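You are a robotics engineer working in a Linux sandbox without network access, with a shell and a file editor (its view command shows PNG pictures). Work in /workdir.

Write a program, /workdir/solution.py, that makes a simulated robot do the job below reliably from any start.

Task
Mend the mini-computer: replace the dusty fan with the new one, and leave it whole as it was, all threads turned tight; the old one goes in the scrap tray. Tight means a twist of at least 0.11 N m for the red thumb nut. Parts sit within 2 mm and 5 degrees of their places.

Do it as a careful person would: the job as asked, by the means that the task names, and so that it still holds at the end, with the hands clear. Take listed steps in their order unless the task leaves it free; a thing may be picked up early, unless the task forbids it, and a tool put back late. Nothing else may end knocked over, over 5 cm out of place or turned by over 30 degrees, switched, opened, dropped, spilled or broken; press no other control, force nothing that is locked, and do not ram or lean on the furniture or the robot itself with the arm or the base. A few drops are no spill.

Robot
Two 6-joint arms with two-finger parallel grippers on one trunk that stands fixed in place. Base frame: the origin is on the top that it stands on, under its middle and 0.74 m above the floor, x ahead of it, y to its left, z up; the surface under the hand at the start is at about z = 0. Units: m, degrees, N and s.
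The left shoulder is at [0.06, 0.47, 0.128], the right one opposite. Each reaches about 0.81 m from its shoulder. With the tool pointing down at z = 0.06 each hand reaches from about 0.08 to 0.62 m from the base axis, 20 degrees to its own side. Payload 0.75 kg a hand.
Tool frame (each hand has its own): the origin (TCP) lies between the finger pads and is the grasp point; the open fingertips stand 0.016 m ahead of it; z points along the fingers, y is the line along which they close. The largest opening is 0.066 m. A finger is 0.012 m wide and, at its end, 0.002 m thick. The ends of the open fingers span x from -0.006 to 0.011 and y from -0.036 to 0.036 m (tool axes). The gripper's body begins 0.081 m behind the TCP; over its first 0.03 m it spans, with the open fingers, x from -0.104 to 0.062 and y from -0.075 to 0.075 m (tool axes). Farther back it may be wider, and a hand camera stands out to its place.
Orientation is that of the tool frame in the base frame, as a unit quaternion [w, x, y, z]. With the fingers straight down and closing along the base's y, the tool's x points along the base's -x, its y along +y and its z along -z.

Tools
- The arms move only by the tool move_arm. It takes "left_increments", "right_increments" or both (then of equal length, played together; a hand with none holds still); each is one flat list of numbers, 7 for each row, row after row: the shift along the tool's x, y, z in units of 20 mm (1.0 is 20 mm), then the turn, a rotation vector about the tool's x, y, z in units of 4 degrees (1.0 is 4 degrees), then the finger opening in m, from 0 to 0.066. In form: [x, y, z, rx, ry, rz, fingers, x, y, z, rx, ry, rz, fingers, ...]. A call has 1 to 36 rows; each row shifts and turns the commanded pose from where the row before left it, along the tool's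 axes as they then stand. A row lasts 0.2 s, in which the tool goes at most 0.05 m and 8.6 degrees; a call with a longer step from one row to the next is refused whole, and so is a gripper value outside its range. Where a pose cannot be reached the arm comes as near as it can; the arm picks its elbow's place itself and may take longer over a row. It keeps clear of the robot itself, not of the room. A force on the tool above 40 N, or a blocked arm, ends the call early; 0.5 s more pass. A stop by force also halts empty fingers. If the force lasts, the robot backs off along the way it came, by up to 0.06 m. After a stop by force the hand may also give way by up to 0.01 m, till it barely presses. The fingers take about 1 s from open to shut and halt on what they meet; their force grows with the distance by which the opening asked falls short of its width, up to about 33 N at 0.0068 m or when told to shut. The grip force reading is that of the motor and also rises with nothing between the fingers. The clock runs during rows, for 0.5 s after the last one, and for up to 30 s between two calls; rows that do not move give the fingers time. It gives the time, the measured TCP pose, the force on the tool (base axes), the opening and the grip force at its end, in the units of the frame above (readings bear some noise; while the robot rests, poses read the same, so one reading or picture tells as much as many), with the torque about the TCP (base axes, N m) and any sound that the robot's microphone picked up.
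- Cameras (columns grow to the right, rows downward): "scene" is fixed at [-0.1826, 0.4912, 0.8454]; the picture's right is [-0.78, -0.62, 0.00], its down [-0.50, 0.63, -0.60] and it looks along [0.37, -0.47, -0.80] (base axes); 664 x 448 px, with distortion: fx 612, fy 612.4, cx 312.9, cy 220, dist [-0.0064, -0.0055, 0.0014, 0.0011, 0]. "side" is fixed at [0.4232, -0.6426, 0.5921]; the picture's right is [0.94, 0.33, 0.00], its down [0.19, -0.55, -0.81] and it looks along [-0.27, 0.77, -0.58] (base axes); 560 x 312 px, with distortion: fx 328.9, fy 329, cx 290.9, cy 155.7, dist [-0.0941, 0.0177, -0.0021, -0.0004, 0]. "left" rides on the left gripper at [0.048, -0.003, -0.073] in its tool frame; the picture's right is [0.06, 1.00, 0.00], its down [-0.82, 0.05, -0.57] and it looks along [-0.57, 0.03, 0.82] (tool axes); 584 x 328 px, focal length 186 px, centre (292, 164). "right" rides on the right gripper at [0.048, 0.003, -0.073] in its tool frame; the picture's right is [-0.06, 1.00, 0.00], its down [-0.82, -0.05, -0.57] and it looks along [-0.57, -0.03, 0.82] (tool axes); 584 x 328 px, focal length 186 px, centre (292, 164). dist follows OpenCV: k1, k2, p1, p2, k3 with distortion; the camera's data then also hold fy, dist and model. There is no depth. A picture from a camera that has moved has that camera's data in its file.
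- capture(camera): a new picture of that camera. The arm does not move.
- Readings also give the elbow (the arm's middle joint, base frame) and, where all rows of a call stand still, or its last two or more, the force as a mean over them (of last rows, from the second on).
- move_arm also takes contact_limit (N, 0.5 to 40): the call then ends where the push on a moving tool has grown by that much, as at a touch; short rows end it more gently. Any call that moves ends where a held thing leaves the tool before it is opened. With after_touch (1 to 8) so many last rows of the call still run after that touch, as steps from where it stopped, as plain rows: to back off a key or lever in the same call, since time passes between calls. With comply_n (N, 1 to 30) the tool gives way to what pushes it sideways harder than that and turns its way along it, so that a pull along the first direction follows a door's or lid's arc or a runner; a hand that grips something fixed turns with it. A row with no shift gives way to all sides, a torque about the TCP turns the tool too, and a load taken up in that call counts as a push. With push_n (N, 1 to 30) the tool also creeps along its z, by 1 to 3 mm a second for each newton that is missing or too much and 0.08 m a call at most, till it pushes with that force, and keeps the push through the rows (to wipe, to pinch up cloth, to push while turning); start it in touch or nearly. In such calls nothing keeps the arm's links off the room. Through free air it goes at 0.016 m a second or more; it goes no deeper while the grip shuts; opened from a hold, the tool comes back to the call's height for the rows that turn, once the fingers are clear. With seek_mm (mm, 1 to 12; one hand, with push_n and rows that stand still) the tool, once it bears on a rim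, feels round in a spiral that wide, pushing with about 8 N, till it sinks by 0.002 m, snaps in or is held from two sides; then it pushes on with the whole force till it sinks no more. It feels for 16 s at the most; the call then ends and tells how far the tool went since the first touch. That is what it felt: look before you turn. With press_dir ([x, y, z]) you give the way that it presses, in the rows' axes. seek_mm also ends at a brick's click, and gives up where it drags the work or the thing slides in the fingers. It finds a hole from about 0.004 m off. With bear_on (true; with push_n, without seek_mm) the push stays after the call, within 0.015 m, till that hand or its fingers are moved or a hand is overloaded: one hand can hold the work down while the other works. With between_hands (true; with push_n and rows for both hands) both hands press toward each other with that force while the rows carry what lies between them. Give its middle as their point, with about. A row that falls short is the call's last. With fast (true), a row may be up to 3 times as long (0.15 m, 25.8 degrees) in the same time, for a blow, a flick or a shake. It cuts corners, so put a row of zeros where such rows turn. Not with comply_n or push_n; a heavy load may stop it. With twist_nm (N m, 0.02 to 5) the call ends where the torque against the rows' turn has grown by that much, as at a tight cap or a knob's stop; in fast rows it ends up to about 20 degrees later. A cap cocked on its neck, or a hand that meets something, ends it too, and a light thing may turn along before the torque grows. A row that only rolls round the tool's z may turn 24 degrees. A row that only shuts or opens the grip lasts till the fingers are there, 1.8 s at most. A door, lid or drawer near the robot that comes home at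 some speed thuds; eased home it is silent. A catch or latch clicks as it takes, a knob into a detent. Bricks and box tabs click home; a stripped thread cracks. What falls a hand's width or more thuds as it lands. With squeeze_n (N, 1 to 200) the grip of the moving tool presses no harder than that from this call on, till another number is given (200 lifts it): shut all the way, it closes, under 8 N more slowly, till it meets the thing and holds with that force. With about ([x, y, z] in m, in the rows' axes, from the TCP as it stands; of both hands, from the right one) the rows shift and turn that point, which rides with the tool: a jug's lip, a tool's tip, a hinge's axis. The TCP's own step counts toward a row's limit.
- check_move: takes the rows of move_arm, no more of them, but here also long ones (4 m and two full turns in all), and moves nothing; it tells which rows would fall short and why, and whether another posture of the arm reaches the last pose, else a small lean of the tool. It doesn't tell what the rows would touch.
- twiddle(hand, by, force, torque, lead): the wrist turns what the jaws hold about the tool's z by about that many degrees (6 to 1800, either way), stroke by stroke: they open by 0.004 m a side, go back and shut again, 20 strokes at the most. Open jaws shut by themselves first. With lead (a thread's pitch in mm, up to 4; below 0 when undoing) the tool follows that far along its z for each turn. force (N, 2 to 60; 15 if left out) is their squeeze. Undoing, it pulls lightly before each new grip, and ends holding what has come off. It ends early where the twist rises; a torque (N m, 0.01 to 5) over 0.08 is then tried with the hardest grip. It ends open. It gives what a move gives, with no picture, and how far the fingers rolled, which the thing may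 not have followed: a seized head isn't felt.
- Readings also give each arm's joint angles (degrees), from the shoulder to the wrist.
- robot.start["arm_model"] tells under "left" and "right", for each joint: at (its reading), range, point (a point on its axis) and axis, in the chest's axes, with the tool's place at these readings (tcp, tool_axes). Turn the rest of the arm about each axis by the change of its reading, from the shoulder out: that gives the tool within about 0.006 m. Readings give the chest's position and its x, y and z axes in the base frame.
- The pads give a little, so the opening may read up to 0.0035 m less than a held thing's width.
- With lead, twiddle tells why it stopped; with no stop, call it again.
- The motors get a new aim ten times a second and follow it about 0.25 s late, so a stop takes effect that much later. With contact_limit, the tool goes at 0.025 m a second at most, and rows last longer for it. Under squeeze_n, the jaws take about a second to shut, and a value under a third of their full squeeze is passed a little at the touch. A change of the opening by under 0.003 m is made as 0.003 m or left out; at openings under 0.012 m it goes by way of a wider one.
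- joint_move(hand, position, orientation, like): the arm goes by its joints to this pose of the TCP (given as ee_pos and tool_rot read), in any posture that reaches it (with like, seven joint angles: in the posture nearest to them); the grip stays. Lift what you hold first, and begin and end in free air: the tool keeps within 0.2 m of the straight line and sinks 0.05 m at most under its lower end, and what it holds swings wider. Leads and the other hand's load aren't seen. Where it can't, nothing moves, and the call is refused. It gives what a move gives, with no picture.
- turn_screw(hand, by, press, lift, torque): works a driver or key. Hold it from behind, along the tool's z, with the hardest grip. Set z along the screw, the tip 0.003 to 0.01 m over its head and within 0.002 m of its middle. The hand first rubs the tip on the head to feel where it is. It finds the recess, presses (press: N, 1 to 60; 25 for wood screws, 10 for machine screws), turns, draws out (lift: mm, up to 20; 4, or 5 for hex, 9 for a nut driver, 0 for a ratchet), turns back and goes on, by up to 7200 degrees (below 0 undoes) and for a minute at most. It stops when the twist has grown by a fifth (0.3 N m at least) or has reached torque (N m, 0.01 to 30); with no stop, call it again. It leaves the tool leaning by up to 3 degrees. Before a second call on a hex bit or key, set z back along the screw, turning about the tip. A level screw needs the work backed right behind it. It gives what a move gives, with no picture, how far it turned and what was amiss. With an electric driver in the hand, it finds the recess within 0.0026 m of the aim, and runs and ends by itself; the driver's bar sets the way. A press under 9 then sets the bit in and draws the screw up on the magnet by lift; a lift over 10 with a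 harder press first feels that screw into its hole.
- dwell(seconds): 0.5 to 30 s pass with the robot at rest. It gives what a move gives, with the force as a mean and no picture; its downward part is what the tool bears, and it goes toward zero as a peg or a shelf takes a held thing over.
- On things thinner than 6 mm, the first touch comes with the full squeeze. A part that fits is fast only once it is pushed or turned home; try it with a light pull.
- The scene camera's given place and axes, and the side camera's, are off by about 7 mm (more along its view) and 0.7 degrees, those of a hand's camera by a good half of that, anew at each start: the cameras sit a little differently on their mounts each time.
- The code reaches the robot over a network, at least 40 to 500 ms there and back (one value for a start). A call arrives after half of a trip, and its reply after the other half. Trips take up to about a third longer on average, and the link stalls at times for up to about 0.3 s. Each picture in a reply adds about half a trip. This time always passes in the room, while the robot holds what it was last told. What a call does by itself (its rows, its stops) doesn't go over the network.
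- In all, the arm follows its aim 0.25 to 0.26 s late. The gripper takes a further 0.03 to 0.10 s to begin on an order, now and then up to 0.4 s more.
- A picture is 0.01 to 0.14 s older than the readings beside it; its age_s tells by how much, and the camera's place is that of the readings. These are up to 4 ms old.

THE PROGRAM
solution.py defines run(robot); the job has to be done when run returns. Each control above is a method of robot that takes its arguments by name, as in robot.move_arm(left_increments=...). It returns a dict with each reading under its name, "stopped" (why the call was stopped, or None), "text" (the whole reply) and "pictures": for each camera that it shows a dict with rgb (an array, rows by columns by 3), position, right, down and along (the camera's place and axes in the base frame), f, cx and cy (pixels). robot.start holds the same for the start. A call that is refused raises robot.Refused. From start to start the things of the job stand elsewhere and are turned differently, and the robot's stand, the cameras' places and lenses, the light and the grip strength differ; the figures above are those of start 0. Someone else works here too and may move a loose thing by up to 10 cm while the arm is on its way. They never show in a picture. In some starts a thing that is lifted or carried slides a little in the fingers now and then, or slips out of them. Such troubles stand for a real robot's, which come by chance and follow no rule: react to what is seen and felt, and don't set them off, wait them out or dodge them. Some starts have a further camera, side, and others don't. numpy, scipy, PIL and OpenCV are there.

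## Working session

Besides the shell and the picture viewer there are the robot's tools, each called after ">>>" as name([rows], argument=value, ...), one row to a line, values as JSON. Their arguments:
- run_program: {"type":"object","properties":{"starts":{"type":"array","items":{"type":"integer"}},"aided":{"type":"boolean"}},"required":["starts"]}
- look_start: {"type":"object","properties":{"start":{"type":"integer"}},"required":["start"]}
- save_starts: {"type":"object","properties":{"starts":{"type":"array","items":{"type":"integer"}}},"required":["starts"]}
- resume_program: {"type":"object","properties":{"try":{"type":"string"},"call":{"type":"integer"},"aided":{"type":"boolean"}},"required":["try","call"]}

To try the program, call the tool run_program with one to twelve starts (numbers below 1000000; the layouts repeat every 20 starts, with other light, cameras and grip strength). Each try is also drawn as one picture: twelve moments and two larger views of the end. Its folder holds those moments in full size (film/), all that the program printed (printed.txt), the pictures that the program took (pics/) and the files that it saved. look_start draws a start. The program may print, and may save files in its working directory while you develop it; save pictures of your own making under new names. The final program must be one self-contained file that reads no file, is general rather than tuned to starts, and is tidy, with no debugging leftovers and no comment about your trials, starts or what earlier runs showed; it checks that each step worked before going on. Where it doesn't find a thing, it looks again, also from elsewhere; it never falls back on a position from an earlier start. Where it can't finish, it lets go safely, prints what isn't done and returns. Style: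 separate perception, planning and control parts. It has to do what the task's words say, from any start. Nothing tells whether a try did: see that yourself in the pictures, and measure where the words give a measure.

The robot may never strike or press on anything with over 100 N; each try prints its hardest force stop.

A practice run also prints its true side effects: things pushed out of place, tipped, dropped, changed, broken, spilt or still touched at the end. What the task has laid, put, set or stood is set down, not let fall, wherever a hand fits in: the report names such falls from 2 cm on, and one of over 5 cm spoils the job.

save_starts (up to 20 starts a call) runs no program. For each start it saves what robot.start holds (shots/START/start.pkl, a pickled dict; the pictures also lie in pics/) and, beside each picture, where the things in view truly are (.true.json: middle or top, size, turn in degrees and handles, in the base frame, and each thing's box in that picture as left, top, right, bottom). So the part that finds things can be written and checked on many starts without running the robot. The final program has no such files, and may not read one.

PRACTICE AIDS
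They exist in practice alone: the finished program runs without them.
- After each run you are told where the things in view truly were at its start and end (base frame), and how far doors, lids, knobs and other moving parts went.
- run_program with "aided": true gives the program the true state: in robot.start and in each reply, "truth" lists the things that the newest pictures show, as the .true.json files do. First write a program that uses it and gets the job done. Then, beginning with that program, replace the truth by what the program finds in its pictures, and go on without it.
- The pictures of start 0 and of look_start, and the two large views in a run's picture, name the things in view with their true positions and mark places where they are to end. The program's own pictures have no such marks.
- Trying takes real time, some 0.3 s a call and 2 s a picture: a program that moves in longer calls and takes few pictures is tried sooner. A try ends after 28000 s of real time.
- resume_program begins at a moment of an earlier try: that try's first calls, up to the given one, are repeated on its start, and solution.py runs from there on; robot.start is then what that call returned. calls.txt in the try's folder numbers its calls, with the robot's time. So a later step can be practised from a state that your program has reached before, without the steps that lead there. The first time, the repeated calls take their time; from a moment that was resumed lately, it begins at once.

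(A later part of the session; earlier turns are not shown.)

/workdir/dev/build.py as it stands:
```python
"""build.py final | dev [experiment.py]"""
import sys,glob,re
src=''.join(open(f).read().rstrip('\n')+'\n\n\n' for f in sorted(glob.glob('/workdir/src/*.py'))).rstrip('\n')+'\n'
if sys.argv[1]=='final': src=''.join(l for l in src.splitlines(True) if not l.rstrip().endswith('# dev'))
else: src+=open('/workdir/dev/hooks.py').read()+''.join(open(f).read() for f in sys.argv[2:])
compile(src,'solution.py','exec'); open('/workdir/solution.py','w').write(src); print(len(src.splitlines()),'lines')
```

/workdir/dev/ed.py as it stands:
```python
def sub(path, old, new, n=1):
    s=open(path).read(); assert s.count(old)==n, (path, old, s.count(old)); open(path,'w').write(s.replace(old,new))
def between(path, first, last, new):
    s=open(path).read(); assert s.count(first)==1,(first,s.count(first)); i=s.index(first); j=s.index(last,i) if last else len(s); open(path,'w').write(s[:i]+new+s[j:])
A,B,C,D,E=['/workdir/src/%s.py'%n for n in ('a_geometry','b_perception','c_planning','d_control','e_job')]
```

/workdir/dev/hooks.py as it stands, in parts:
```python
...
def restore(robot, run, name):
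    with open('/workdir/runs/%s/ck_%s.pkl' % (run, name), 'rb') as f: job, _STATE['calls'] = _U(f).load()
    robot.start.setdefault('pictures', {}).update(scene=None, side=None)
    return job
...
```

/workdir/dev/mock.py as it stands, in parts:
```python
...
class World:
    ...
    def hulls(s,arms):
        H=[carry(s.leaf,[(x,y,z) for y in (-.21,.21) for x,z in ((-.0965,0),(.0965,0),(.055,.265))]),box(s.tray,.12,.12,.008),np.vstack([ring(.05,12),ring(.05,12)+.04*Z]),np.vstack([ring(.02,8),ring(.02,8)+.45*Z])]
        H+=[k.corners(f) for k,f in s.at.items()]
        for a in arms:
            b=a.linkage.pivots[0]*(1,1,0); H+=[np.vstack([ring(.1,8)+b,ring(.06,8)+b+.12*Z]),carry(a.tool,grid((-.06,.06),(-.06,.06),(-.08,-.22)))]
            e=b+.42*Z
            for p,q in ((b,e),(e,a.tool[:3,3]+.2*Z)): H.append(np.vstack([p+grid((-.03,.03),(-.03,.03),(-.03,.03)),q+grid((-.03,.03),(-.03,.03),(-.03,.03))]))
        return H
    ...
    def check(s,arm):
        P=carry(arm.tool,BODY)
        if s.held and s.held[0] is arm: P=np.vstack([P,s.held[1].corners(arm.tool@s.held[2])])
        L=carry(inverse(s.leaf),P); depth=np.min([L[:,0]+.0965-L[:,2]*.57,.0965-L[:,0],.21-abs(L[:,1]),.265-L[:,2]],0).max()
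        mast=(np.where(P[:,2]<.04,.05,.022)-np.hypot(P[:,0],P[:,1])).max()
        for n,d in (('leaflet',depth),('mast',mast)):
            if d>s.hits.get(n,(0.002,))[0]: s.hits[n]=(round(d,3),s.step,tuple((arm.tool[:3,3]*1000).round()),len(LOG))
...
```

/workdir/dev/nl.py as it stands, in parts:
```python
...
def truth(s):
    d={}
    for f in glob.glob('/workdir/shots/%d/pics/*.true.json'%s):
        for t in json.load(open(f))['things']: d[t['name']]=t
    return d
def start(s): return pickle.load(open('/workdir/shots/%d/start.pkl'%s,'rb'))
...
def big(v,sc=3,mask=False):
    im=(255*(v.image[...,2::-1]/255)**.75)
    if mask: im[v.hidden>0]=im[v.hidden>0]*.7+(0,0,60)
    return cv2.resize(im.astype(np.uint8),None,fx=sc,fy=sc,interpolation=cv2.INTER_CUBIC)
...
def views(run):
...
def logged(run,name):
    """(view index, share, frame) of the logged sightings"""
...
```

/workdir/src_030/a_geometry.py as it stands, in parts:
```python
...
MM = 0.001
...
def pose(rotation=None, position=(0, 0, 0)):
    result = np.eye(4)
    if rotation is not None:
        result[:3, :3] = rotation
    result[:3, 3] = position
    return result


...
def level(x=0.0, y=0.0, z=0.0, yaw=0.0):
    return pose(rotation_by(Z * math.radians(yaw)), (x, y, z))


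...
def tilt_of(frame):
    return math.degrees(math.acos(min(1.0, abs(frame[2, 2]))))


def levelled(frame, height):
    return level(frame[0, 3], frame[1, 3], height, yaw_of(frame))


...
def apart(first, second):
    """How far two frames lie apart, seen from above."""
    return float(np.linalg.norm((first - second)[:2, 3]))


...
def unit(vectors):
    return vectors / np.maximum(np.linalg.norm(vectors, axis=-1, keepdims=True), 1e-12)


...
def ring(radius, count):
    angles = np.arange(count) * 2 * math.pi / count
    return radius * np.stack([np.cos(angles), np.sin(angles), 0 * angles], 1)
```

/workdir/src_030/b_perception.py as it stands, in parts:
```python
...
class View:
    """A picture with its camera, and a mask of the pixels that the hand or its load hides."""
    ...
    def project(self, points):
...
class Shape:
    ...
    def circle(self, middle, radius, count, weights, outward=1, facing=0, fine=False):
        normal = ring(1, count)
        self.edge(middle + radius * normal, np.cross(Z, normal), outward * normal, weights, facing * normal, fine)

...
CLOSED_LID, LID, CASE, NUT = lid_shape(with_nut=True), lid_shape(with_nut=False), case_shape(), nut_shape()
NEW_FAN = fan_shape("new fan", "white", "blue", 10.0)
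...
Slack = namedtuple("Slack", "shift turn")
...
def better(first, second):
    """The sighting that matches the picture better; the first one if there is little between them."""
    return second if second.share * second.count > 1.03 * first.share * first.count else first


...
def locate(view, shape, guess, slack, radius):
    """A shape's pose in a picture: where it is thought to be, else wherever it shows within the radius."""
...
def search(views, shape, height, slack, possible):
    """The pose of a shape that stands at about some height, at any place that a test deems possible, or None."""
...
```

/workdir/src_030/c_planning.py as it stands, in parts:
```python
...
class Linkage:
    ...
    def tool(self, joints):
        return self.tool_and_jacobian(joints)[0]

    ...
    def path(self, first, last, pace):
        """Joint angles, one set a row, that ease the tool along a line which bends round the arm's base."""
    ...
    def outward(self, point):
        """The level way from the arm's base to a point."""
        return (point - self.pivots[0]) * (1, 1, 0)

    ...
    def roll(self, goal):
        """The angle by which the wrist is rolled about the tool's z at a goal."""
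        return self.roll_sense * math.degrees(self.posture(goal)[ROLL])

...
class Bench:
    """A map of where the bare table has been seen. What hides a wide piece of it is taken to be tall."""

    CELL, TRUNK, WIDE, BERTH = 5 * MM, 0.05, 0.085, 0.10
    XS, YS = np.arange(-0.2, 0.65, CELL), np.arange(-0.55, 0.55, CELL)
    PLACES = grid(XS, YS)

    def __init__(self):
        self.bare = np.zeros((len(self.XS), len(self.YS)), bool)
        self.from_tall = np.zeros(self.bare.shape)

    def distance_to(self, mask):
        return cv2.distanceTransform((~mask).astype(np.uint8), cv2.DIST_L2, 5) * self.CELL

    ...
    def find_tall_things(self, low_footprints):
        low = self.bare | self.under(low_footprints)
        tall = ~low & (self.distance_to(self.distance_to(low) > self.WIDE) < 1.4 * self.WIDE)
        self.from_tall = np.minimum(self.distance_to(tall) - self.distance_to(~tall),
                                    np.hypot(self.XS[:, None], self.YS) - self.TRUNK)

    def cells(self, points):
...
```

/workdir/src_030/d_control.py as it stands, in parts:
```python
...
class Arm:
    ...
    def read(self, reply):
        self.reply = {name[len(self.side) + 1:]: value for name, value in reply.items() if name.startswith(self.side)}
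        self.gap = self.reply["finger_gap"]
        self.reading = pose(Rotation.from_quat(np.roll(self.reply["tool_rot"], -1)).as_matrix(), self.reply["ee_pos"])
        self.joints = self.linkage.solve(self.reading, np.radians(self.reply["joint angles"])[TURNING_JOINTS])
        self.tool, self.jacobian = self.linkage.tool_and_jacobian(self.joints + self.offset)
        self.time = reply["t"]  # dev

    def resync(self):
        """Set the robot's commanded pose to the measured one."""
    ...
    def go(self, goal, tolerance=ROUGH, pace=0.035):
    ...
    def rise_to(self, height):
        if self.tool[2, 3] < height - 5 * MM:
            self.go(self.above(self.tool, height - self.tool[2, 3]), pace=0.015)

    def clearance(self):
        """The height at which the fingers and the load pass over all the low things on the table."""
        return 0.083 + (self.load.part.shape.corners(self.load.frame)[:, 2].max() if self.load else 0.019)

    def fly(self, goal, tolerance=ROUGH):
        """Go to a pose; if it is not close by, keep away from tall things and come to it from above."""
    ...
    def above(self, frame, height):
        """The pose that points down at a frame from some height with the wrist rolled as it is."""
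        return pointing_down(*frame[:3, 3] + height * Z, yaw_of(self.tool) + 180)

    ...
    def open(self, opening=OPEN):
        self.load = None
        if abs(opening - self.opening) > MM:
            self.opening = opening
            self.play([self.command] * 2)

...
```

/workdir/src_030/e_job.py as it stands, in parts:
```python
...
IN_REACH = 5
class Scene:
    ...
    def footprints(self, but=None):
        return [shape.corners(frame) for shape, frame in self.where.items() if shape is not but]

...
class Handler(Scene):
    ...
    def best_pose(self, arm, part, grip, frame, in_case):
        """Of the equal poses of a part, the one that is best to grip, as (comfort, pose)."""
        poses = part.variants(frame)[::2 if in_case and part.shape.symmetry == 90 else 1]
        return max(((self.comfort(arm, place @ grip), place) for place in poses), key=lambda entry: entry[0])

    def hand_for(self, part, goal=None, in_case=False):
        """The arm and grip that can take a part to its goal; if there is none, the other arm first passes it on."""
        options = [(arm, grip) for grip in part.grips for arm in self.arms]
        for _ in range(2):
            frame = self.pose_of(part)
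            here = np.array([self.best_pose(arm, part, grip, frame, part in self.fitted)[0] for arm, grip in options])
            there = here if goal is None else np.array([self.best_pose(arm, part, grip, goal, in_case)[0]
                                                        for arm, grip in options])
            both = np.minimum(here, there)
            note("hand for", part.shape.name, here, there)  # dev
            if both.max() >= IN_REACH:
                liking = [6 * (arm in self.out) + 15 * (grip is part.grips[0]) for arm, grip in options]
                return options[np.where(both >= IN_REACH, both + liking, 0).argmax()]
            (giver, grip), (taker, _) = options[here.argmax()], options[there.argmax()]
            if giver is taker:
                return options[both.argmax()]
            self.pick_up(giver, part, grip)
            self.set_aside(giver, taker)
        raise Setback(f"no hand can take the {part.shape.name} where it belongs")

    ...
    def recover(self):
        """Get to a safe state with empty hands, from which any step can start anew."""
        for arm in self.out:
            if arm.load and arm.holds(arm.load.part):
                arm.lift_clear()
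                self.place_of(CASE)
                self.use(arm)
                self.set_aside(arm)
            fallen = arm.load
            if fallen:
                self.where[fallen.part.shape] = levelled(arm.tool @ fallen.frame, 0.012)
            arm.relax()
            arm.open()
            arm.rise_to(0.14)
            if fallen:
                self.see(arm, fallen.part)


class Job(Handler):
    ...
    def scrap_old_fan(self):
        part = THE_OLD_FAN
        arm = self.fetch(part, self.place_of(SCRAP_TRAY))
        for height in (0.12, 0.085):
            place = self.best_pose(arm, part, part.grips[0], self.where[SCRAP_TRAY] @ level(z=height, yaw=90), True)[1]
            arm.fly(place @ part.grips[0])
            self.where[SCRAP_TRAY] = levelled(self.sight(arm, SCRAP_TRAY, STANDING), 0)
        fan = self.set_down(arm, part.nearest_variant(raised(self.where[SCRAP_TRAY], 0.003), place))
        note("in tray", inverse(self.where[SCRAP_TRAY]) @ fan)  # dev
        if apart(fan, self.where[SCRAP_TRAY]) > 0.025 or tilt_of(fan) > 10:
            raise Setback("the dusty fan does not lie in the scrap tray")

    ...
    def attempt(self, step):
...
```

```bash
cd /workdir && python3 - <<'E'
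exec(open('/workdir/dev/ed.py').read())
sub(C,'''    """A map of where the bare table has been seen. What hides a wide piece of it is taken to be tall."""
''','''    """A map of where the bare table has been seen.

    What hides a wide piece of it is taken to be tall. So is the strip behind the robot's mast, which leans back.
    """
''')
sub(C,'''        self.from_tall = np.minimum(self.distance_to(tall) - self.distance_to(~tall),
                                    np.hypot(self.XS[:, None], self.YS) - self.TRUNK)
''','''        from_mast = np.hypot(self.XS[:, None].clip(0), self.YS) - self.MAST
        self.from_tall = np.minimum(self.distance_to(tall) - self.distance_to(~tall), from_mast)
''')
sub(C,'CELL, TRUNK, WIDE','CELL, MAST, WIDE')
sub(E,'''            both = np.minimum(here, there)
''','''            both = np.minimum(here + max(0.0, IN_REACH - here.max()), there)
''')
sub(E,'''        for height in (0.12, 0.085):
''','''        for height in (0.10, 0.08):
''')
sub(E,'''            arm.fly(place @ part.grips[0])
''','''            arm.fly(place @ part.grips[0] @ level(x=0.02))
''')
sub(E,'''            arm.rise_to(0.14)
''','''            arm.retreat()
''')
sub(D,'''    def clearance(self):
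''','''    def retreat(self):
        """Rise high enough to look round; where the robot's own body is in the way, slant toward the arm's base."""
        try:
            self.rise_to(0.14)
        except Setback:
            inward = -0.07 * unit(self.linkage.outward(self.tool[:3, 3]))
            self.go(self.above(pose(None, inward) @ self.tool, max(0.0, 0.14 - self.tool[2, 3])), pace=0.015)

    def clearance(self):
''')
E
cat > dev/t54.py <<'E'
exec(open('/workdir/dev/nl.py').read())
import multiprocessing as mp,os
cv2.setNumThreads(1)
LOOSE=Slack(15*MM,(5,5,10))
old=better
def new(a,b): return b if b.share*min(b.count,100)>1.03*a.share*min(a.count,100) else a
def one(run):
    global better
    V=views(run); out=[]; n=0; r=np.random.default_rng(0)
    for name in ('lid','computer'):
      for i,s,f in logged(run,name):
        if s>0.7 and (name=='computer' or f[2,3]>.015):
            v=V[i]; nut=v.truth.get('red thumb nut'); sh=CASE if name=='computer' else CLOSED_LID if nut and nut['centre'][2]>.05 and not v.load else LID
            g=level(*r.normal(0,.002,2))@levelled(f,0 if sh is CASE else .027); R=[]
            for better in (old,new): R.append(locate(v,sh,g,LOOSE,.13))
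            a,b=R; n+=1
            if apart(a.frame,b.frame)>.0007 or apart(a.frame,f)>.001: out.append('%s %s v%d logged %.2f t%.1f | old %.2f/%d t%.1f d%.1f | new %.2f/%d t%.1f d%.1f'%(run,sh.name,i,s,tilt_of(f),a.share,a.count,tilt_of(a.frame),apart(a.frame,f)/MM,b.share,b.count,tilt_of(b.frame),apart(b.frame,f)/MM))
    return out,n
R=mp.Pool(2).map(one,[os.path.basename(p) for p in sorted(glob.glob('/workdir/runs/027_*')+glob.glob('/workdir/runs/031_*'))])
print(sum(r[1] for r in R)); print('\n'.join(sum((r[0] for r in R),[])))
E
time python3 dev/t54.py
```

```text
794
027_start32 computer v24 logged 0.86 t1.2 | old 0.73/135 t2.5 d1.1 | new 0.73/135 t2.5 d1.1
031_start70 lid v13 logged 0.95 t2.3 | old 0.95/143 t2.3 d0.1 | new 0.97/120 t0.0 d1.3
031_start70 lid v14 logged 0.92 t1.4 | old 0.98/124 t0.6 d1.3 | new 0.98/124 t0.6 d1.3
031_start70 lid v15 logged 0.92 t1.8 | old 0.92/144 t1.8 d0.0 | new 1.00/126 t1.2 d1.4
031_start70 lid v16 logged 1.00 t5.7 | old 0.60/44 t5.5 d8.9 | new 0.60/44 t5.5 d8.9
real	1m50.792s
user	3m27.664s
sys	0m2.315s
```

```bash
cd /workdir && python3 - <<'E'
exec(open('/workdir/dev/ed.py').read())
sub(B,'''    return second if second.share * second.count > 1.03 * first.share * first.count else first
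''','''    merits = [sighting.share * min(sighting.count, 100) for sighting in (first, second)]
    return second if merits[1] > 1.03 * merits[0] else first
''')
sub(E,'''            there = here if goal is None else np.array([self.best_pose(arm, part, grip, goal, in_case)[0]
                                                        for arm, grip in options])
            both = np.minimum(here + max(0.0, IN_REACH - here.max()), there)
''','''            here[here.argmax()] = max(here.max(), IN_REACH)
            there = here if goal is None else np.array([self.best_pose(arm, part, grip, goal, in_case)[0]
                                                        for arm, grip in options])
            both = np.minimum(here, there)
''')
E
cat > dev/x43.py <<'E'

def experiment(robot):
    job = restore(robot, '031_start64', 'fit_new_fan')
    for arm in job.arms:
        arm.read(robot.start); arm.opening = .066; arm.resync()
    job.out = list(job.arms[1:]); job.where[NEW_FAN] = level(-.14, -.05, 0, 99); job.where[LID] = level(.028, -.217, 0, -78); job.where[NUT] = level(.211, -.08)
    job.bench.find_tall_things(job.footprints())
    job.recover()
    print(job.attempt(job.fit_new_fan)); print(job.attempt(job.withdraw))
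E
python3 dev/build.py dev dev/x43.py
```

```text
1692 lines
```

>>> resume_program(try="030_start64", call=207, aided=true)

```text
start 64: the program ran to its end; ended at 360 s after 7 calls; force stops 0; side effects: none; picture: runs/034_start64/film.png
truly, at the start (base frame, m): mini-computer middle [0.157, 0.041, 0.029], turned -74.0 degrees; new fan middle [0.195, -0.263, 0.014], turned 38.0 degrees; finned lid middle [0.157, 0.041, 0.046], turned -74.0 degrees; red thumb nut middle [0.168, 0.003, 0.058], turned -74.0 degrees; scrap top [0.268, 0.29, 0.004], turned -92.0 degrees; mini-computer leaflet middle [0.465, 0.049, 0.133], turned -86.0 degrees; new parts tray middle [0.244, -0.184, 0.008], turned -77.0 degrees; scrap tray middle [0.268, 0.29, 0.014], turned -92.0 degrees
truly, at the end (base frame, m): mini-computer middle [0.157, 0.041, 0.029], turned -74.0 degrees; new fan middle [-0.142, -0.047, 0.006], turned 99.0 degrees; finned lid middle [0.028, -0.217, 0.019], turned -78.0 degrees; red thumb nut middle [0.211, -0.08, 0.008], turned -97.0 degrees; dusty fan middle [0.264, 0.292, 0.01], turned 178.0 degrees; scrap top [0.268, 0.29, 0.004], turned -92.0 degrees; scrap tray middle [0.268, 0.29, 0.014], turned -92.0 degrees; new parts tray middle [0.244, -0.184, 0.008], turned -77.0 degrees; mini-computer leaflet middle [0.465, 0.049, 0.133], turned -86.0 degrees
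e 924, in steer
    self.play(commands + commands[-1:] * 2)
    ~~~~~~~~~^^^^^^^^^^^^^^^^^^^^^^^^^^^^^^
  File "solution.py", line 910, in play
    raise Setback(f"the {self.side} arm stopped short: {reply['stopped'] or 'out of reach'}")
<run_path>.Setback: the right arm stopped short: out of reach
```

```bash
cd /workdir && cut -c1-330 runs/034_start64/out.txt | grep -v "^  "
```

```text
165 357 TEXT right hand out of reach, approached as far as the arm can: row 5 (row 5: the arm would meet the robot's body; short by 0.007 m and 0.0 degrees)
165 357 t: 356.7 | right hand out of reach, approached as far as the arm can: row 5 (row 5: the arm would meet the robot's body; short by 0.007 m and 0.0 degrees) | right joints allow a turn about the tool's z of: [0.0, -120.0]
167 359 TEXT right hand out of reach, approached as far as the arm can: row 3 (row 3: the arm would meet the robot's body; short by 0.007 m and 0.0 degrees)
167 359 t: 358.7 | right hand out of reach, approached as far as the arm can: row 3 (row 3: the arm would meet the robot's body; short by 0.007 m and 0.0 degrees) | right joints allow a turn about the tool's z of: [0.0, -120.0]
168 360 Traceback (most recent call last):
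<run_path>.Setback: the right arm stopped short: out of reach

During handling of the above exception, another exception occurred:

Traceback (most recent call last):
<run_path>.Setback: the right arm stopped short: out of reach

168 360 end; real 3.94
```

```bash
cd /workdir && python3 - <<'E'
exec(open('/workdir/dev/ed.py').read())
between(D,'    def retreat(self):','    def clearance(self):','''    def retreat(self):
        """Rise high enough to look round; where the robot's mast is in the way, first step aside."""
        try:
            self.rise_to(0.14)
        except Setback:
            self.go(level(y=0.05 * self.sign) @ self.tool, pace=0.015)
            self.rise_to(0.14)

''')
E
python3 dev/build.py dev dev/x43.py
```

```text
1692 lines
```

>>> resume_program(try="030_start64", call=207, aided=true)

```text
start 64: the program ran to its end; ended at 360 s after 7 calls; force stops 0; side effects: none; picture: runs/035_start64/film.png
truly, at the start (base frame, m): mini-computer middle [0.157, 0.041, 0.029], turned -74.0 degrees; new fan middle [0.195, -0.263, 0.014], turned 38.0 degrees; finned lid middle [0.157, 0.041, 0.046], turned -74.0 degrees; red thumb nut middle [0.168, 0.003, 0.058], turned -74.0 degrees; scrap top [0.268, 0.29, 0.004], turned -92.0 degrees; mini-computer leaflet middle [0.465, 0.049, 0.133], turned -86.0 degrees; new parts tray middle [0.244, -0.184, 0.008], turned -77.0 degrees; scrap tray middle [0.268, 0.29, 0.014], turned -92.0 degrees
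truly, at the end (base frame, m): mini-computer middle [0.157, 0.041, 0.029], turned -74.0 degrees; new fan middle [-0.142, -0.047, 0.006], turned 99.0 degrees; finned lid middle [0.028, -0.217, 0.019], turned -78.0 degrees; red thumb nut middle [0.211, -0.08, 0.008], turned -97.0 degrees; dusty fan middle [0.264, 0.292, 0.01], turned 178.0 degrees; scrap top [0.268, 0.29, 0.004], turned -92.0 degrees; scrap tray middle [0.268, 0.29, 0.014], turned -92.0 degrees; new parts tray middle [0.244, -0.184, 0.008], turned -77.0 degrees; mini-computer leaflet middle [0.465, 0.049, 0.133], turned -86.0 degrees
e 924, in steer
    self.play(commands + commands[-1:] * 2)
    ~~~~~~~~~^^^^^^^^^^^^^^^^^^^^^^^^^^^^^^
  File "solution.py", line 910, in play
    raise Setback(f"the {self.side} arm stopped short: {reply['stopped'] or 'out of reach'}")
<run_path>.Setback: the right arm stopped short: out of reach
```

```bash
cd /workdir && cut -c1-170 runs/035_start64/out.txt | grep -v "^  \|sink\|aim\|TEXT" | head -60
```

```text
165 357 t: 356.6 | right hand out of reach, approached as far as the arm can: row 5 (row 5: the arm would meet the robot's body; short by 0.007 m and 0.0 degrees) | right
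167 359 t: 358.9 | right hand out of reach, approached as far as the arm can: row 4 (row 4: the arm would meet the robot's body; short by 0.007 m and 0.0 degrees) | right
168 360 Traceback (most recent call last):
<run_path>.Setback: the right arm stopped short: out of reach

During handling of the above exception, another exception occurred:

Traceback (most recent call last):
<run_path>.Setback: the right arm stopped short: out of reach

168 360 end; real 3.80
```

```bash
cd /workdir && cat > solution.py <<'E'
import numpy as np, re
from scipy.spatial.transform import Rotation
def run(robot):
    R = Rotation.from_quat(np.roll(robot.start['right_tool_rot'], -1)).as_matrix()
    for dz in (0, -.3, .3):
        out = []
        for a in range(0, 360, 45):
            d = np.array([np.cos(np.radians(a)), np.sin(np.radians(a)), dz]) * .5
            t = robot.check_move(right_increments=[*map(float, d @ R), 0, 0, 0, .066] * 6)['text']
            m = re.search(r'fall short: row ([\d, ]+)', t); out.append('%d:%s' % (a, m.group(1).replace(', ', '') if m else 'ok'))
        print(dz, out)
    print(t)
E
python3 - <<'E'
exec(open('/workdir/dev/nl.py').read())
ims=[]
for s in (4,):
    P=start(s)['pictures']
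    for k in ('scene','side'):
        v=View(P[k]); im=big(v,1)
        for lean,c in ((0,(0,255,0)),(10,(0,255,255)),(20,(0,0,255))):
            px=v.project(np.array([[-np.tan(np.radians(lean))*z,0,z] for z in np.arange(0,.6,.05)]))
            for p in px: cv2.circle(im,tuple(p.round().astype(int)),2,c,-1)
        ims.append(cv2.resize(im,(int(im.shape[1]*400/im.shape[0]),400)))
cv2.imwrite('/workdir/pics/z.png',np.hstack(ims))
E
```

```text
(no output)
```

>>> resume_program(try="030_start64", call=207)

```text
start 64: the program ran to its end; ended at 354 s after 24 calls; force stops 0; side effects: none; picture: runs/036_start64/film.png
truly, at the start (base frame, m): mini-computer middle [0.157, 0.041, 0.029], turned -74.0 degrees; new fan middle [0.195, -0.263, 0.014], turned 38.0 degrees; finned lid middle [0.157, 0.041, 0.046], turned -74.0 degrees; red thumb nut middle [0.168, 0.003, 0.058], turned -74.0 degrees; scrap top [0.268, 0.29, 0.004], turned -92.0 degrees; mini-computer leaflet middle [0.465, 0.049, 0.133], turned -86.0 degrees; new parts tray middle [0.244, -0.184, 0.008], turned -77.0 degrees; scrap tray middle [0.268, 0.29, 0.014], turned -92.0 degrees
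truly, at the end (base frame, m): mini-computer middle [0.157, 0.041, 0.029], turned -74.0 degrees; new fan middle [-0.142, -0.047, 0.006], turned 99.0 degrees; finned lid middle [0.028, -0.217, 0.019], turned -78.0 degrees; red thumb nut middle [0.211, -0.08, 0.008], turned -97.0 degrees; dusty fan middle [0.264, 0.292, 0.01], turned 178.0 degrees; scrap top [0.268, 0.29, 0.004], turned -92.0 degrees; scrap tray middle [0.268, 0.29, 0.014], turned -92.0 degrees; new parts tray middle [0.244, -0.184, 0.008], turned -77.0 degrees; mini-computer leaflet middle [0.465, 0.049, 0.133], turned -86.0 degrees
0 ['0:123456 ', '45:123456 ', '90:23456 ', '135:ok', '180:ok', '225:ok', '270:123456 ', '315:123456 ']
-0.3 ['0:123456 ', '45:123456 ', '90:23456 ', '135:ok', '180:ok', '225:ok', '270:123456 ', '315:123456 ']
0.3 ['0:123456 ', '45:123456 ', '90:23456 ', '135:ok', '180:ok', '225:ok', '270:123456 ', '315:123456 ']
right hand would fall short: row 1, 2, 3, 4, 5, 6 (row 1: the arm would meet the robot's body; short by 0.01 m and 0.0 degrees; no clear posture reaches the last pose from here; it does with the tool turned by [11.0, -10.0, -1.0] degrees about the base axes)
```

View /workdir/pics/z.png

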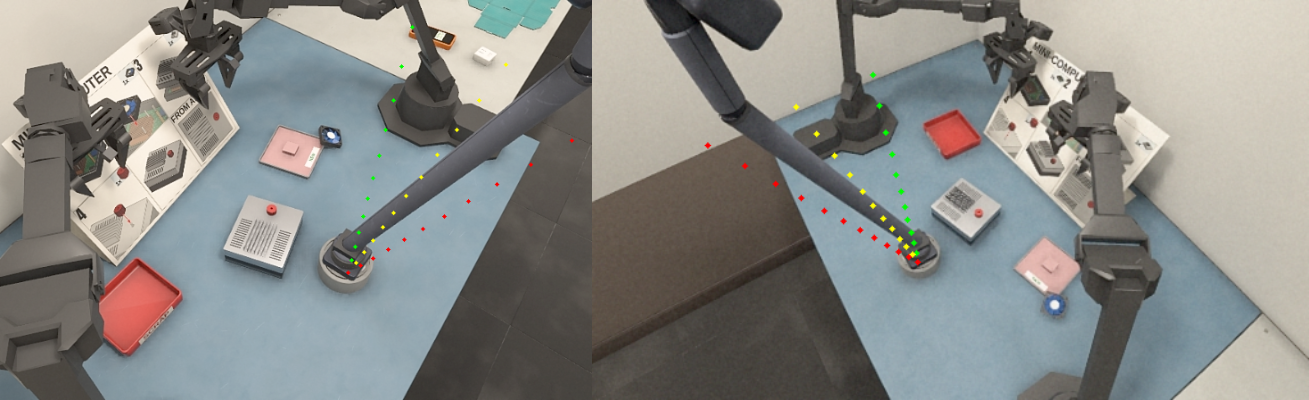

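```bash
cd /workdir && python3 - <<'E'
exec(open('/workdir/dev/ed.py').read())
sub(D,'''            self.go(level(y=0.05 * self.sign) @ self.tool, pace=0.015)
''','''            self.go(level(*0.05 * unit(self.tool[:2, 3])) @ self.tool, pace=0.015)
''')
sub(D,"first step aside.","first step away from it.")
sub('/workdir/dev/mock.py',"np.hypot(P[:,0],P[:,1])).max()","np.hypot(P[:,0]+.25*(P[:,2]-.04).clip(0),P[:,1])).max()")
sub('/workdir/dev/mock.py',"ring(.02,8)+.45*Z])","ring(.02,8)+.45*Z-.11*X])")
E
timeout 560 python3 dev/mock.py 0 120 | cut -c1-300; python3 dev/build.py dev
```

```text
21 ok case (238 54 -21) leaf (450 120 -1) scrap (150 242 -92) fan (392 -156 130) moved thumb nut to (-11 302) {'leaflet': (np.float64(0.051), 'fit_new_fan', (np.float64(394.0), np.float64(-152.0), np.float64(28.0)))} 
28 ok case (163 -14 -100) leaf (503 47 -4) scrap (295 214 -74) fan (377 -242 31) moved lid to (43 -176) side {'leaflet': (np.float64(0.027), 'fit_new_fan', (np.float64(386.0), np.float64(-238.0), np.float64(36.0)))} 
44 ok ROUND case (188 -31 102) leaf (-232 76 -178) scrap (-19 -228 115) fan (-49 92 -96)  side {'mast': (np.float64(0.02), 'fit_new_fan', (np.float64(-33.0), np.float64(63.0), np.float64(125.0)))} 
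done 120 of 120 with hits 6 setbacks 16 cpu 7.563454641898473
1683 lines
```

>>> run_program(starts=[72,73,74,75,76,77,78,79,84,87,82,91], aided=true)

```text
start 72: the program ran to its end; ended at 673 s after 391 calls; force stops 0; side effects: none; picture: runs/037_start72/film.png
truly, at the start (base frame, m): mini-computer middle [0.212, -0.065, 0.029], turned -115.0 degrees; new fan middle [0.312, -0.225, 0.019], turned -108.0 degrees; finned lid middle [0.212, -0.065, 0.046], turned -115.0 degrees; red thumb nut middle [0.195, -0.101, 0.058], turned -115.0 degrees; scrap top [0.33, 0.245, 0.004], turned -83.0 degrees; scrap tray middle [0.33, 0.245, 0.014], turned -83.0 degrees; new parts tray middle [0.329, -0.255, 0.008], turned -64.0 degrees; mini-computer leaflet middle [0.572, -0.064, 0.133], turned -90.0 degrees
truly, at the end (base frame, m): mini-computer middle [0.211, -0.06, 0.029], turned -115.0 degrees; new fan middle [0.218, -0.045, 0.029], turned -115.0 degrees; finned lid middle [0.211, -0.06, 0.046], turned -115.0 degrees; red thumb nut middle [0.194, -0.096, 0.058], turned 17.0 degrees; dusty fan middle [0.328, 0.248, 0.01], turned 7.0 degrees; scrap top [0.33, 0.245, 0.004], turned -83.0 degrees; new parts tray middle [0.329, -0.255, 0.008], turned -64.0 degrees; scrap tray middle [0.33, 0.245, 0.014], turned -83.0 degrees; mended phone middle [0.268, -0.8, 0.008], turned -84.0 degrees; mini-computer leaflet middle [0.572, -0.064, 0.133], turned -90.0 degrees
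put_lid_on: the lid has moved
Done: the new fan is in, the lid is on, the thumb nut is tight and the dusty fan is in the scrap tray.

start 73: the program ran to its end; ended at 836 s after 449 calls; force stops 0; side effects: none; picture: runs/037_start73/film.png
truly, at the start (base frame, m): mini-computer middle [0.226, 0.022, 0.029], turned -83.0 degrees; new fan middle [0.171, -0.312, 0.019], turned 128.0 degrees; finned lid middle [0.226, 0.022, 0.046], turned -83.0 degrees; red thumb nut middle [0.23, -0.018, 0.058], turned -83.0 degrees; scrap top [0.169, 0.227, 0.004], turned -107.0 degrees; mini-computer leaflet middle [0.422, 0.005, 0.133], turned -88.0 degrees; scrap tray middle [0.169, 0.227, 0.014], turned -107.0 degrees; new parts tray middle [0.203, -0.306, 0.008], turned -65.0 degrees
truly, at the end (base frame, m): mini-computer middle [0.223, 0.023, 0.029], turned -85.0 degrees; new fan middle [0.221, 0.038, 0.029], turned -175.0 degrees; finned lid middle [0.223, 0.023, 0.046], turned -85.0 degrees; red thumb nut middle [0.227, -0.017, 0.058], turned 68.0 degrees; dusty fan middle [0.168, 0.232, 0.01], turned 163.0 degrees; scrap top [0.169, 0.227, 0.004], turned -107.0 degrees; new parts tray middle [0.203, -0.306, 0.008], turned -65.0 degrees; scrap tray middle [0.169, 0.227, 0.014], turned -107.0 degrees; mini-computer leaflet middle [0.422, 0.005, 0.133], turned -88.0 degrees
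Done: the new fan is in, the lid is on, the thumb nut is tight and the dusty fan is in the scrap tray.

start 74: the program ran to its end; ended at 811 s after 475 calls; force stops 0; side effects: none; picture: runs/037_start74/film.png
truly, at the start (base frame, m): mini-computer middle [0.213, 0.081, 0.029], turned -150.0 degrees; new fan middle [0.371, -0.234, 0.014], turned -69.0 degrees; finned lid middle [0.213, 0.081, 0.046], turned -150.0 degrees; red thumb nut middle [0.178, 0.061, 0.058], turned -150.0 degrees; scrap top [0.304, 0.326, 0.004], turned -109.0 degrees; mini-computer leaflet middle [0.518, 0.086, 0.133], turned -93.0 degrees; scrap tray middle [0.304, 0.326, 0.014], turned -109.0 degrees; new parts tray middle [0.311, -0.191, 0.008], turned -112.0 degrees
truly, at the end (base frame, m): mini-computer middle [0.21, 0.083, 0.029], turned -152.0 degrees; new fan middle [0.225, 0.09, 0.029], turned -152.0 degrees; finned lid middle [0.21, 0.083, 0.046], turned -152.0 degrees; red thumb nut middle [0.175, 0.064, 0.058], turned -43.0 degrees; dusty fan middle [0.301, 0.329, 0.01], turned -19.0 degrees; scrap top [0.304, 0.326, 0.004], turned -109.0 degrees; scrap tray middle [0.304, 0.326, 0.014], turned -109.0 degrees; new parts tray middle [0.311, -0.191, 0.008], turned -112.0 degrees; mended phone middle [0.218, -0.75, 0.008], turned -84.0 degrees; mini-computer leaflet middle [0.518, 0.086, 0.133], turned -93.0 degrees
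put_nut_on: the thumb nut has moved
Done: the new fan is in, the lid is on, the thumb nut is tight and the dusty fan is in the scrap tray.

start 75: the program ran to its end; ended at 782 s after 493 calls; force stops 1, the hardest at 40 N; side effects: none; picture: runs/037_start75/film.png
truly, at the start (base frame, m): mini-computer middle [0.25, -0.038, 0.029], turned -87.0 degrees; new fan middle [0.217, -0.267, 0.015], turned -103.0 degrees; finned lid middle [0.25, -0.038, 0.046], turned -87.0 degrees; red thumb nut middle [0.252, -0.078, 0.058], turned -87.0 degrees; scrap top [0.252, 0.31, 0.004], turned -101.0 degrees; mini-computer leaflet middle [0.449, 0.049, 0.133], turned -90.0 degrees; new parts tray middle [0.258, -0.264, 0.008], turned -82.0 degrees; scrap tray middle [0.252, 0.31, 0.014], turned -101.0 degrees
truly, at the end (base frame, m): mini-computer middle [0.252, -0.033, 0.029], turned -86.0 degrees; new fan middle [0.251, -0.018, 0.029], turned -176.0 degrees; finned lid middle [0.251, -0.033, 0.046], turned -86.0 degrees; red thumb nut middle [0.255, -0.073, 0.058], turned 153.0 degrees; dusty fan middle [0.248, 0.312, 0.01], turned 79.0 degrees; scrap top [0.252, 0.31, 0.004], turned -101.0 degrees; scrap tray middle [0.252, 0.31, 0.014], turned -101.0 degrees; new parts tray middle [0.258, -0.264, 0.008], turned -82.0 degrees; mini-computer leaflet middle [0.449, 0.049, 0.133], turned -90.0 degrees
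scrap_old_fan: the left arm stopped short: stopped in row 3 (left hand): the force on the tool passed its limit at 40 N (the readings are from after the stop); the commanded pose is now the measured one
Done: the new fan is in, the lid is on, the thumb nut is tight and the dusty fan is in the scrap tray.

start 76: the program ran to its end; ended at 803 s after 398 calls; force stops 0; side effects: none; picture: runs/037_start76/film.png
truly, at the start (base frame, m): mini-computer middle [0.176, 0.037, 0.029], turned -163.0 degrees; new fan middle [0.267, -0.252, 0.014], turned 10.0 degrees; finned lid middle [0.176, 0.037, 0.046], turned -163.0 degrees; red thumb nut middle [0.138, 0.025, 0.058], turned -163.0 degrees; scrap top [0.294, 0.319, 0.004], turned -95.0 degrees; new parts tray middle [0.33, -0.18, 0.008], turned -87.0 degrees; scrap tray middle [0.294, 0.319, 0.014], turned -95.0 degrees; mini-computer leaflet middle [0.512, 0.014, 0.133], turned -89.0 degrees
truly, at the end (base frame, m): mini-computer middle [0.171, 0.039, 0.029], turned -165.0 degrees; new fan middle [0.186, 0.044, 0.029], turned 15.0 degrees; finned lid middle [0.17, 0.039, 0.046], turned -164.0 degrees; red thumb nut middle [0.132, 0.029, 0.058], turned -46.0 degrees; dusty fan middle [0.293, 0.32, 0.01], turned -5.0 degrees; scrap top [0.294, 0.319, 0.004], turned -95.0 degrees; scrap tray middle [0.294, 0.319, 0.014], turned -95.0 degrees; new parts tray middle [0.33, -0.18, 0.008], turned -87.0 degrees; mended phone middle [0.218, -0.75, 0.008], turned -84.0 degrees
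Done: the new fan is in, the lid is on, the thumb nut is tight and the dusty fan is in the scrap tray.

start 77: the program ran to its end; ended at 766 s after 427 calls; force stops 0; side effects: none; picture: runs/037_start77/film.png
truly, at the start (base frame, m): mini-computer middle [0.189, 0.041, 0.029], turned -143.0 degrees; new fan middle [0.356, -0.316, 0.016], turned -156.0 degrees; finned lid middle [0.189, 0.041, 0.046], turned -143.0 degrees; red thumb nut middle [0.157, 0.017, 0.058], turned -143.0 degrees; scrap top [0.341, 0.287, 0.004], turned -74.0 degrees; mini-computer leaflet middle [0.523, -0.074, 0.133], turned -92.0 degrees; new parts tray middle [0.305, -0.269, 0.008], turned -85.0 degrees; scrap tray middle [0.341, 0.287, 0.014], turned -74.0 degrees
truly, at the end (base frame, m): mini-computer middle [0.189, 0.039, 0.029], turned -142.0 degrees; new fan middle [0.201, 0.049, 0.029], turned 129.0 degrees; finned lid middle [0.189, 0.039, 0.046], turned -142.0 degrees; red thumb nut middle [0.157, 0.014, 0.058], turned -10.0 degrees; dusty fan middle [0.341, 0.291, 0.01], turned 17.0 degrees; scrap top [0.341, 0.287, 0.004], turned -74.0 degrees; scrap tray middle [0.341, 0.287, 0.014], turned -74.0 degrees; new parts tray middle [0.305, -0.269, 0.008], turned -85.0 degrees; mini-computer leaflet middle [0.523, -0.074, 0.133], turned -92.0 degrees
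Done: the new fan is in, the lid is on, the thumb nut is tight and the dusty fan is in the scrap tray.

start 78: the program ran to its end; ended at 739 s after 422 calls; force stops 0; side effects: none; picture: runs/037_start78/film.png
truly, at the start (base frame, m): mini-computer middle [0.155, 0.007, 0.029], turned -80.0 degrees; new fan middle [0.263, -0.26, 0.016], turned -42.0 degrees; finned lid middle [0.155, 0.007, 0.046], turned -80.0 degrees; red thumb nut middle [0.162, -0.032, 0.058], turned -80.0 degrees; scrap top [0.287, 0.295, 0.004], turned -122.0 degrees; new parts tray middle [0.304, -0.216, 0.008], turned -95.0 degrees; mini-computer leaflet middle [0.518, -0.036, 0.133], turned -90.0 degrees; scrap tray middle [0.287, 0.295, 0.014], turned -122.0 degrees
truly, at the end (base frame, m): mini-computer middle [0.15, 0.012, 0.029], turned -83.0 degrees; new fan middle [0.148, 0.027, 0.029], turned 6.0 degrees; finned lid middle [0.15, 0.011, 0.046], turned -83.0 degrees; red thumb nut middle [0.155, -0.028, 0.058], turned 41.0 degrees; dusty fan middle [0.287, 0.298, 0.01], turned -32.0 degrees; scrap top [0.287, 0.295, 0.004], turned -122.0 degrees; scrap tray middle [0.287, 0.295, 0.014], turned -122.0 degrees; new parts tray middle [0.304, -0.216, 0.008], turned -95.0 degrees; mended phone middle [0.218, -0.75, 0.008], turned -84.0 degrees; mini-computer leaflet middle [0.518, -0.036, 0.133], turned -90.0 degrees
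Done: the new fan is in, the lid is on, the thumb nut is tight and the dusty fan is in the scrap tray.

start 79: the program ran to its end; ended at 727 s after 459 calls; force stops 0; side effects: none; picture: runs/037_start79/film.png
truly, at the start (base frame, m): mini-computer middle [0.241, -0.045, 0.029], turned -71.0 degrees; new fan middle [0.368, -0.152, 0.013], turned -158.0 degrees; finned lid middle [0.241, -0.045, 0.046], turned -71.0 degrees; red thumb nut middle [0.255, -0.083, 0.058], turned -71.0 degrees; scrap top [0.258, 0.323, 0.004], turned -76.0 degrees; new parts tray middle [0.321, -0.225, 0.008], turned -89.0 degrees; mini-computer leaflet middle [0.529, -0.003, 0.133], turned -89.0 degrees; scrap tray middle [0.258, 0.323, 0.014], turned -76.0 degrees
truly, at the end (base frame, m): mini-computer middle [0.243, -0.042, 0.029], turned -69.0 degrees; finned lid middle [0.243, -0.042, 0.046], turned -69.0 degrees; red thumb nut middle [0.257, -0.079, 0.058], turned -8.0 degrees; dusty fan middle [0.255, 0.324, 0.01], turned 14.0 degrees; scrap top [0.258, 0.323, 0.004], turned -76.0 degrees; scrap tray middle [0.258, 0.323, 0.014], turned -76.0 degrees; new parts tray middle [0.321, -0.225, 0.008], turned -89.0 degrees
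Done: the new fan is in, the lid is on, the thumb nut is tight and the dusty fan is in the scrap tray.

start 84: the program ran to its end; ended at 788 s after 430 calls; force stops 0; side effects: none; picture: runs/037_start84/film.png
truly, at the start (base frame, m): mini-computer middle [0.157, 0.041, 0.029], turned -74.0 degrees; new fan middle [0.195, -0.263, 0.014], turned 38.0 degrees; finned lid middle [0.157, 0.041, 0.046], turned -74.0 degrees; red thumb nut middle [0.168, 0.003, 0.058], turned -74.0 degrees; scrap top [0.268, 0.29, 0.004], turned -92.0 degrees; mini-computer leaflet middle [0.465, 0.049, 0.133], turned -86.0 degrees; scrap tray middle [0.268, 0.29, 0.014], turned -92.0 degrees; new parts tray middle [0.244, -0.184, 0.008], turned -77.0 degrees
truly, at the end (base frame, m): mini-computer middle [0.154, 0.044, 0.029], turned -76.0 degrees; new fan middle [0.15, 0.06, 0.029], turned 104.0 degrees; finned lid middle [0.154, 0.044, 0.046], turned -76.0 degrees; red thumb nut middle [0.163, 0.006, 0.058], turned 45.0 degrees; dusty fan middle [0.263, 0.292, 0.01], turned 178.0 degrees; scrap top [0.268, 0.29, 0.004], turned -92.0 degrees; scrap tray middle [0.268, 0.29, 0.014], turned -92.0 degrees; new parts tray middle [0.244, -0.184, 0.008], turned -77.0 degrees; mended phone middle [0.168, -0.75, 0.008], turned -84.0 degrees; mini-computer leaflet middle [0.465, 0.049, 0.133], turned -86.0 degrees
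Done: the new fan is in, the lid is on, the thumb nut is tight and the dusty fan is in the scrap tray.

start 87: the program ran to its end; ended at 680 s after 431 calls; force stops 0; side effects: none; picture: runs/037_start87/film.png
truly, at the start (base frame, m): mini-computer middle [0.203, 0.014, 0.029], turned 61.0 degrees; new fan middle [0.093, 0.287, 0.013], turned 104.0 degrees; finned lid middle [0.203, 0.014, 0.046], turned 61.0 degrees; red thumb nut middle [0.223, 0.049, 0.058], turned 61.0 degrees; scrap top [0.04, -0.24, 0.004], turned 116.0 degrees; scrap tray middle [0.04, -0.24, 0.014], turned 116.0 degrees; new parts tray middle [0.017, 0.291, 0.008], turned 78.0 degrees
truly, at the end (base frame, m): mini-computer middle [0.204, 0.018, 0.029], turned 62.0 degrees; new fan middle [0.196, 0.004, 0.029], turned -28.0 degrees; finned lid middle [0.204, 0.017, 0.046], turned 62.0 degrees; red thumb nut middle [0.223, 0.053, 0.058], turned -125.0 degrees; dusty fan middle [0.038, -0.245, 0.01], turned 26.0 degrees; scrap top [0.039, -0.239, 0.004], turned 116.0 degrees; new parts tray middle [0.017, 0.291, 0.008], turned 78.0 degrees; scrap tray middle [0.039, -0.239, 0.014], turned 116.0 degrees; travel adaptor middle [0.282, 0.8, 0.011], turned 82.0 degrees
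put_nut_on: the thumb nut has moved
Done: the new fan is in, the lid is on, the thumb nut is tight and the dusty fan is in the scrap tray.

start 82: the program ran to its end; ended at 803 s after 451 calls; force stops 0; side effects: none; picture: runs/037_start82/film.png
truly, at the start (base frame, m): mini-computer middle [0.171, 0.123, 0.029], turned -15.0 degrees; new fan middle [0.285, -0.268, 0.013], turned -44.0 degrees; finned lid middle [0.171, 0.123, 0.046], turned -15.0 degrees; red thumb nut middle [0.209, 0.113, 0.058], turned -15.0 degrees; scrap top [0.251, 0.344, 0.004], turned -116.0 degrees; scrap tray middle [0.251, 0.344, 0.014], turned -116.0 degrees; new parts tray middle [0.36, -0.211, 0.008], turned -97.0 degrees; mended phone middle [0.218, -0.75, 0.008], turned -84.0 degrees; mini-computer leaflet middle [0.514, 0.124, 0.133], turned -93.0 degrees
truly, at the end (base frame, m): mini-computer middle [0.166, 0.131, 0.029], turned -13.0 degrees; new fan middle [0.151, 0.134, 0.029], turned -13.0 degrees; finned lid middle [0.166, 0.131, 0.046], turned -13.0 degrees; red thumb nut middle [0.205, 0.122, 0.058], turned 124.0 degrees; dusty fan middle [0.244, 0.35, 0.01], turned -25.0 degrees; scrap top [0.251, 0.344, 0.004], turned -116.0 degrees; scrap tray middle [0.251, 0.344, 0.014], turned -116.0 degrees; new parts tray middle [0.36, -0.211, 0.008], turned -97.0 degrees; mini-computer leaflet middle [0.514, 0.124, 0.133], turned -93.0 degrees; mended phone middle [0.218, -0.75, 0.008], turned -84.0 degrees
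put_nut_on: the thumb nut has moved
Done: the new fan is in, the lid is on, the thumb nut is tight and the dusty fan is in the scrap tray.

start 91: the program ran to its end; ended at 829 s after 458 calls; force stops 0; side effects: none; picture: runs/037_start91/film.png
truly, at the start (base frame, m): mini-computer middle [0.341, 0.072, 0.029], turned -78.0 degrees; new fan middle [0.357, -0.305, 0.019], turned 80.0 degrees; finned lid middle [0.341, 0.072, 0.046], turned -78.0 degrees; red thumb nut middle [0.349, 0.033, 0.058], turned -78.0 degrees; scrap top [0.34, 0.277, 0.004], turned -85.0 degrees; scrap tray middle [0.34, 0.277, 0.014], turned -85.0 degrees; new parts tray middle [0.373, -0.275, 0.008], turned -88.0 degrees; mini-computer leaflet middle [0.569, -0.016, 0.133], turned -93.0 degrees
truly, at the end (base frame, m): mini-computer middle [0.339, 0.073, 0.029], turned -80.0 degrees; finned lid middle [0.339, 0.073, 0.046], turned -79.0 degrees; red thumb nut middle [0.346, 0.033, 0.058], turned 87.0 degrees; dusty fan middle [0.338, 0.28, 0.01], turned 5.0 degrees; scrap top [0.34, 0.277, 0.004], turned -85.0 degrees; scrap tray middle [0.34, 0.277, 0.014], turned -85.0 degrees; new parts tray middle [0.373, -0.275, 0.008], turned -88.0 degrees
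put_lid_on: the lid has moved
Done: the new fan is in, the lid is on, the thumb nut is tight and the dusty fan is in the scrap tray.
```

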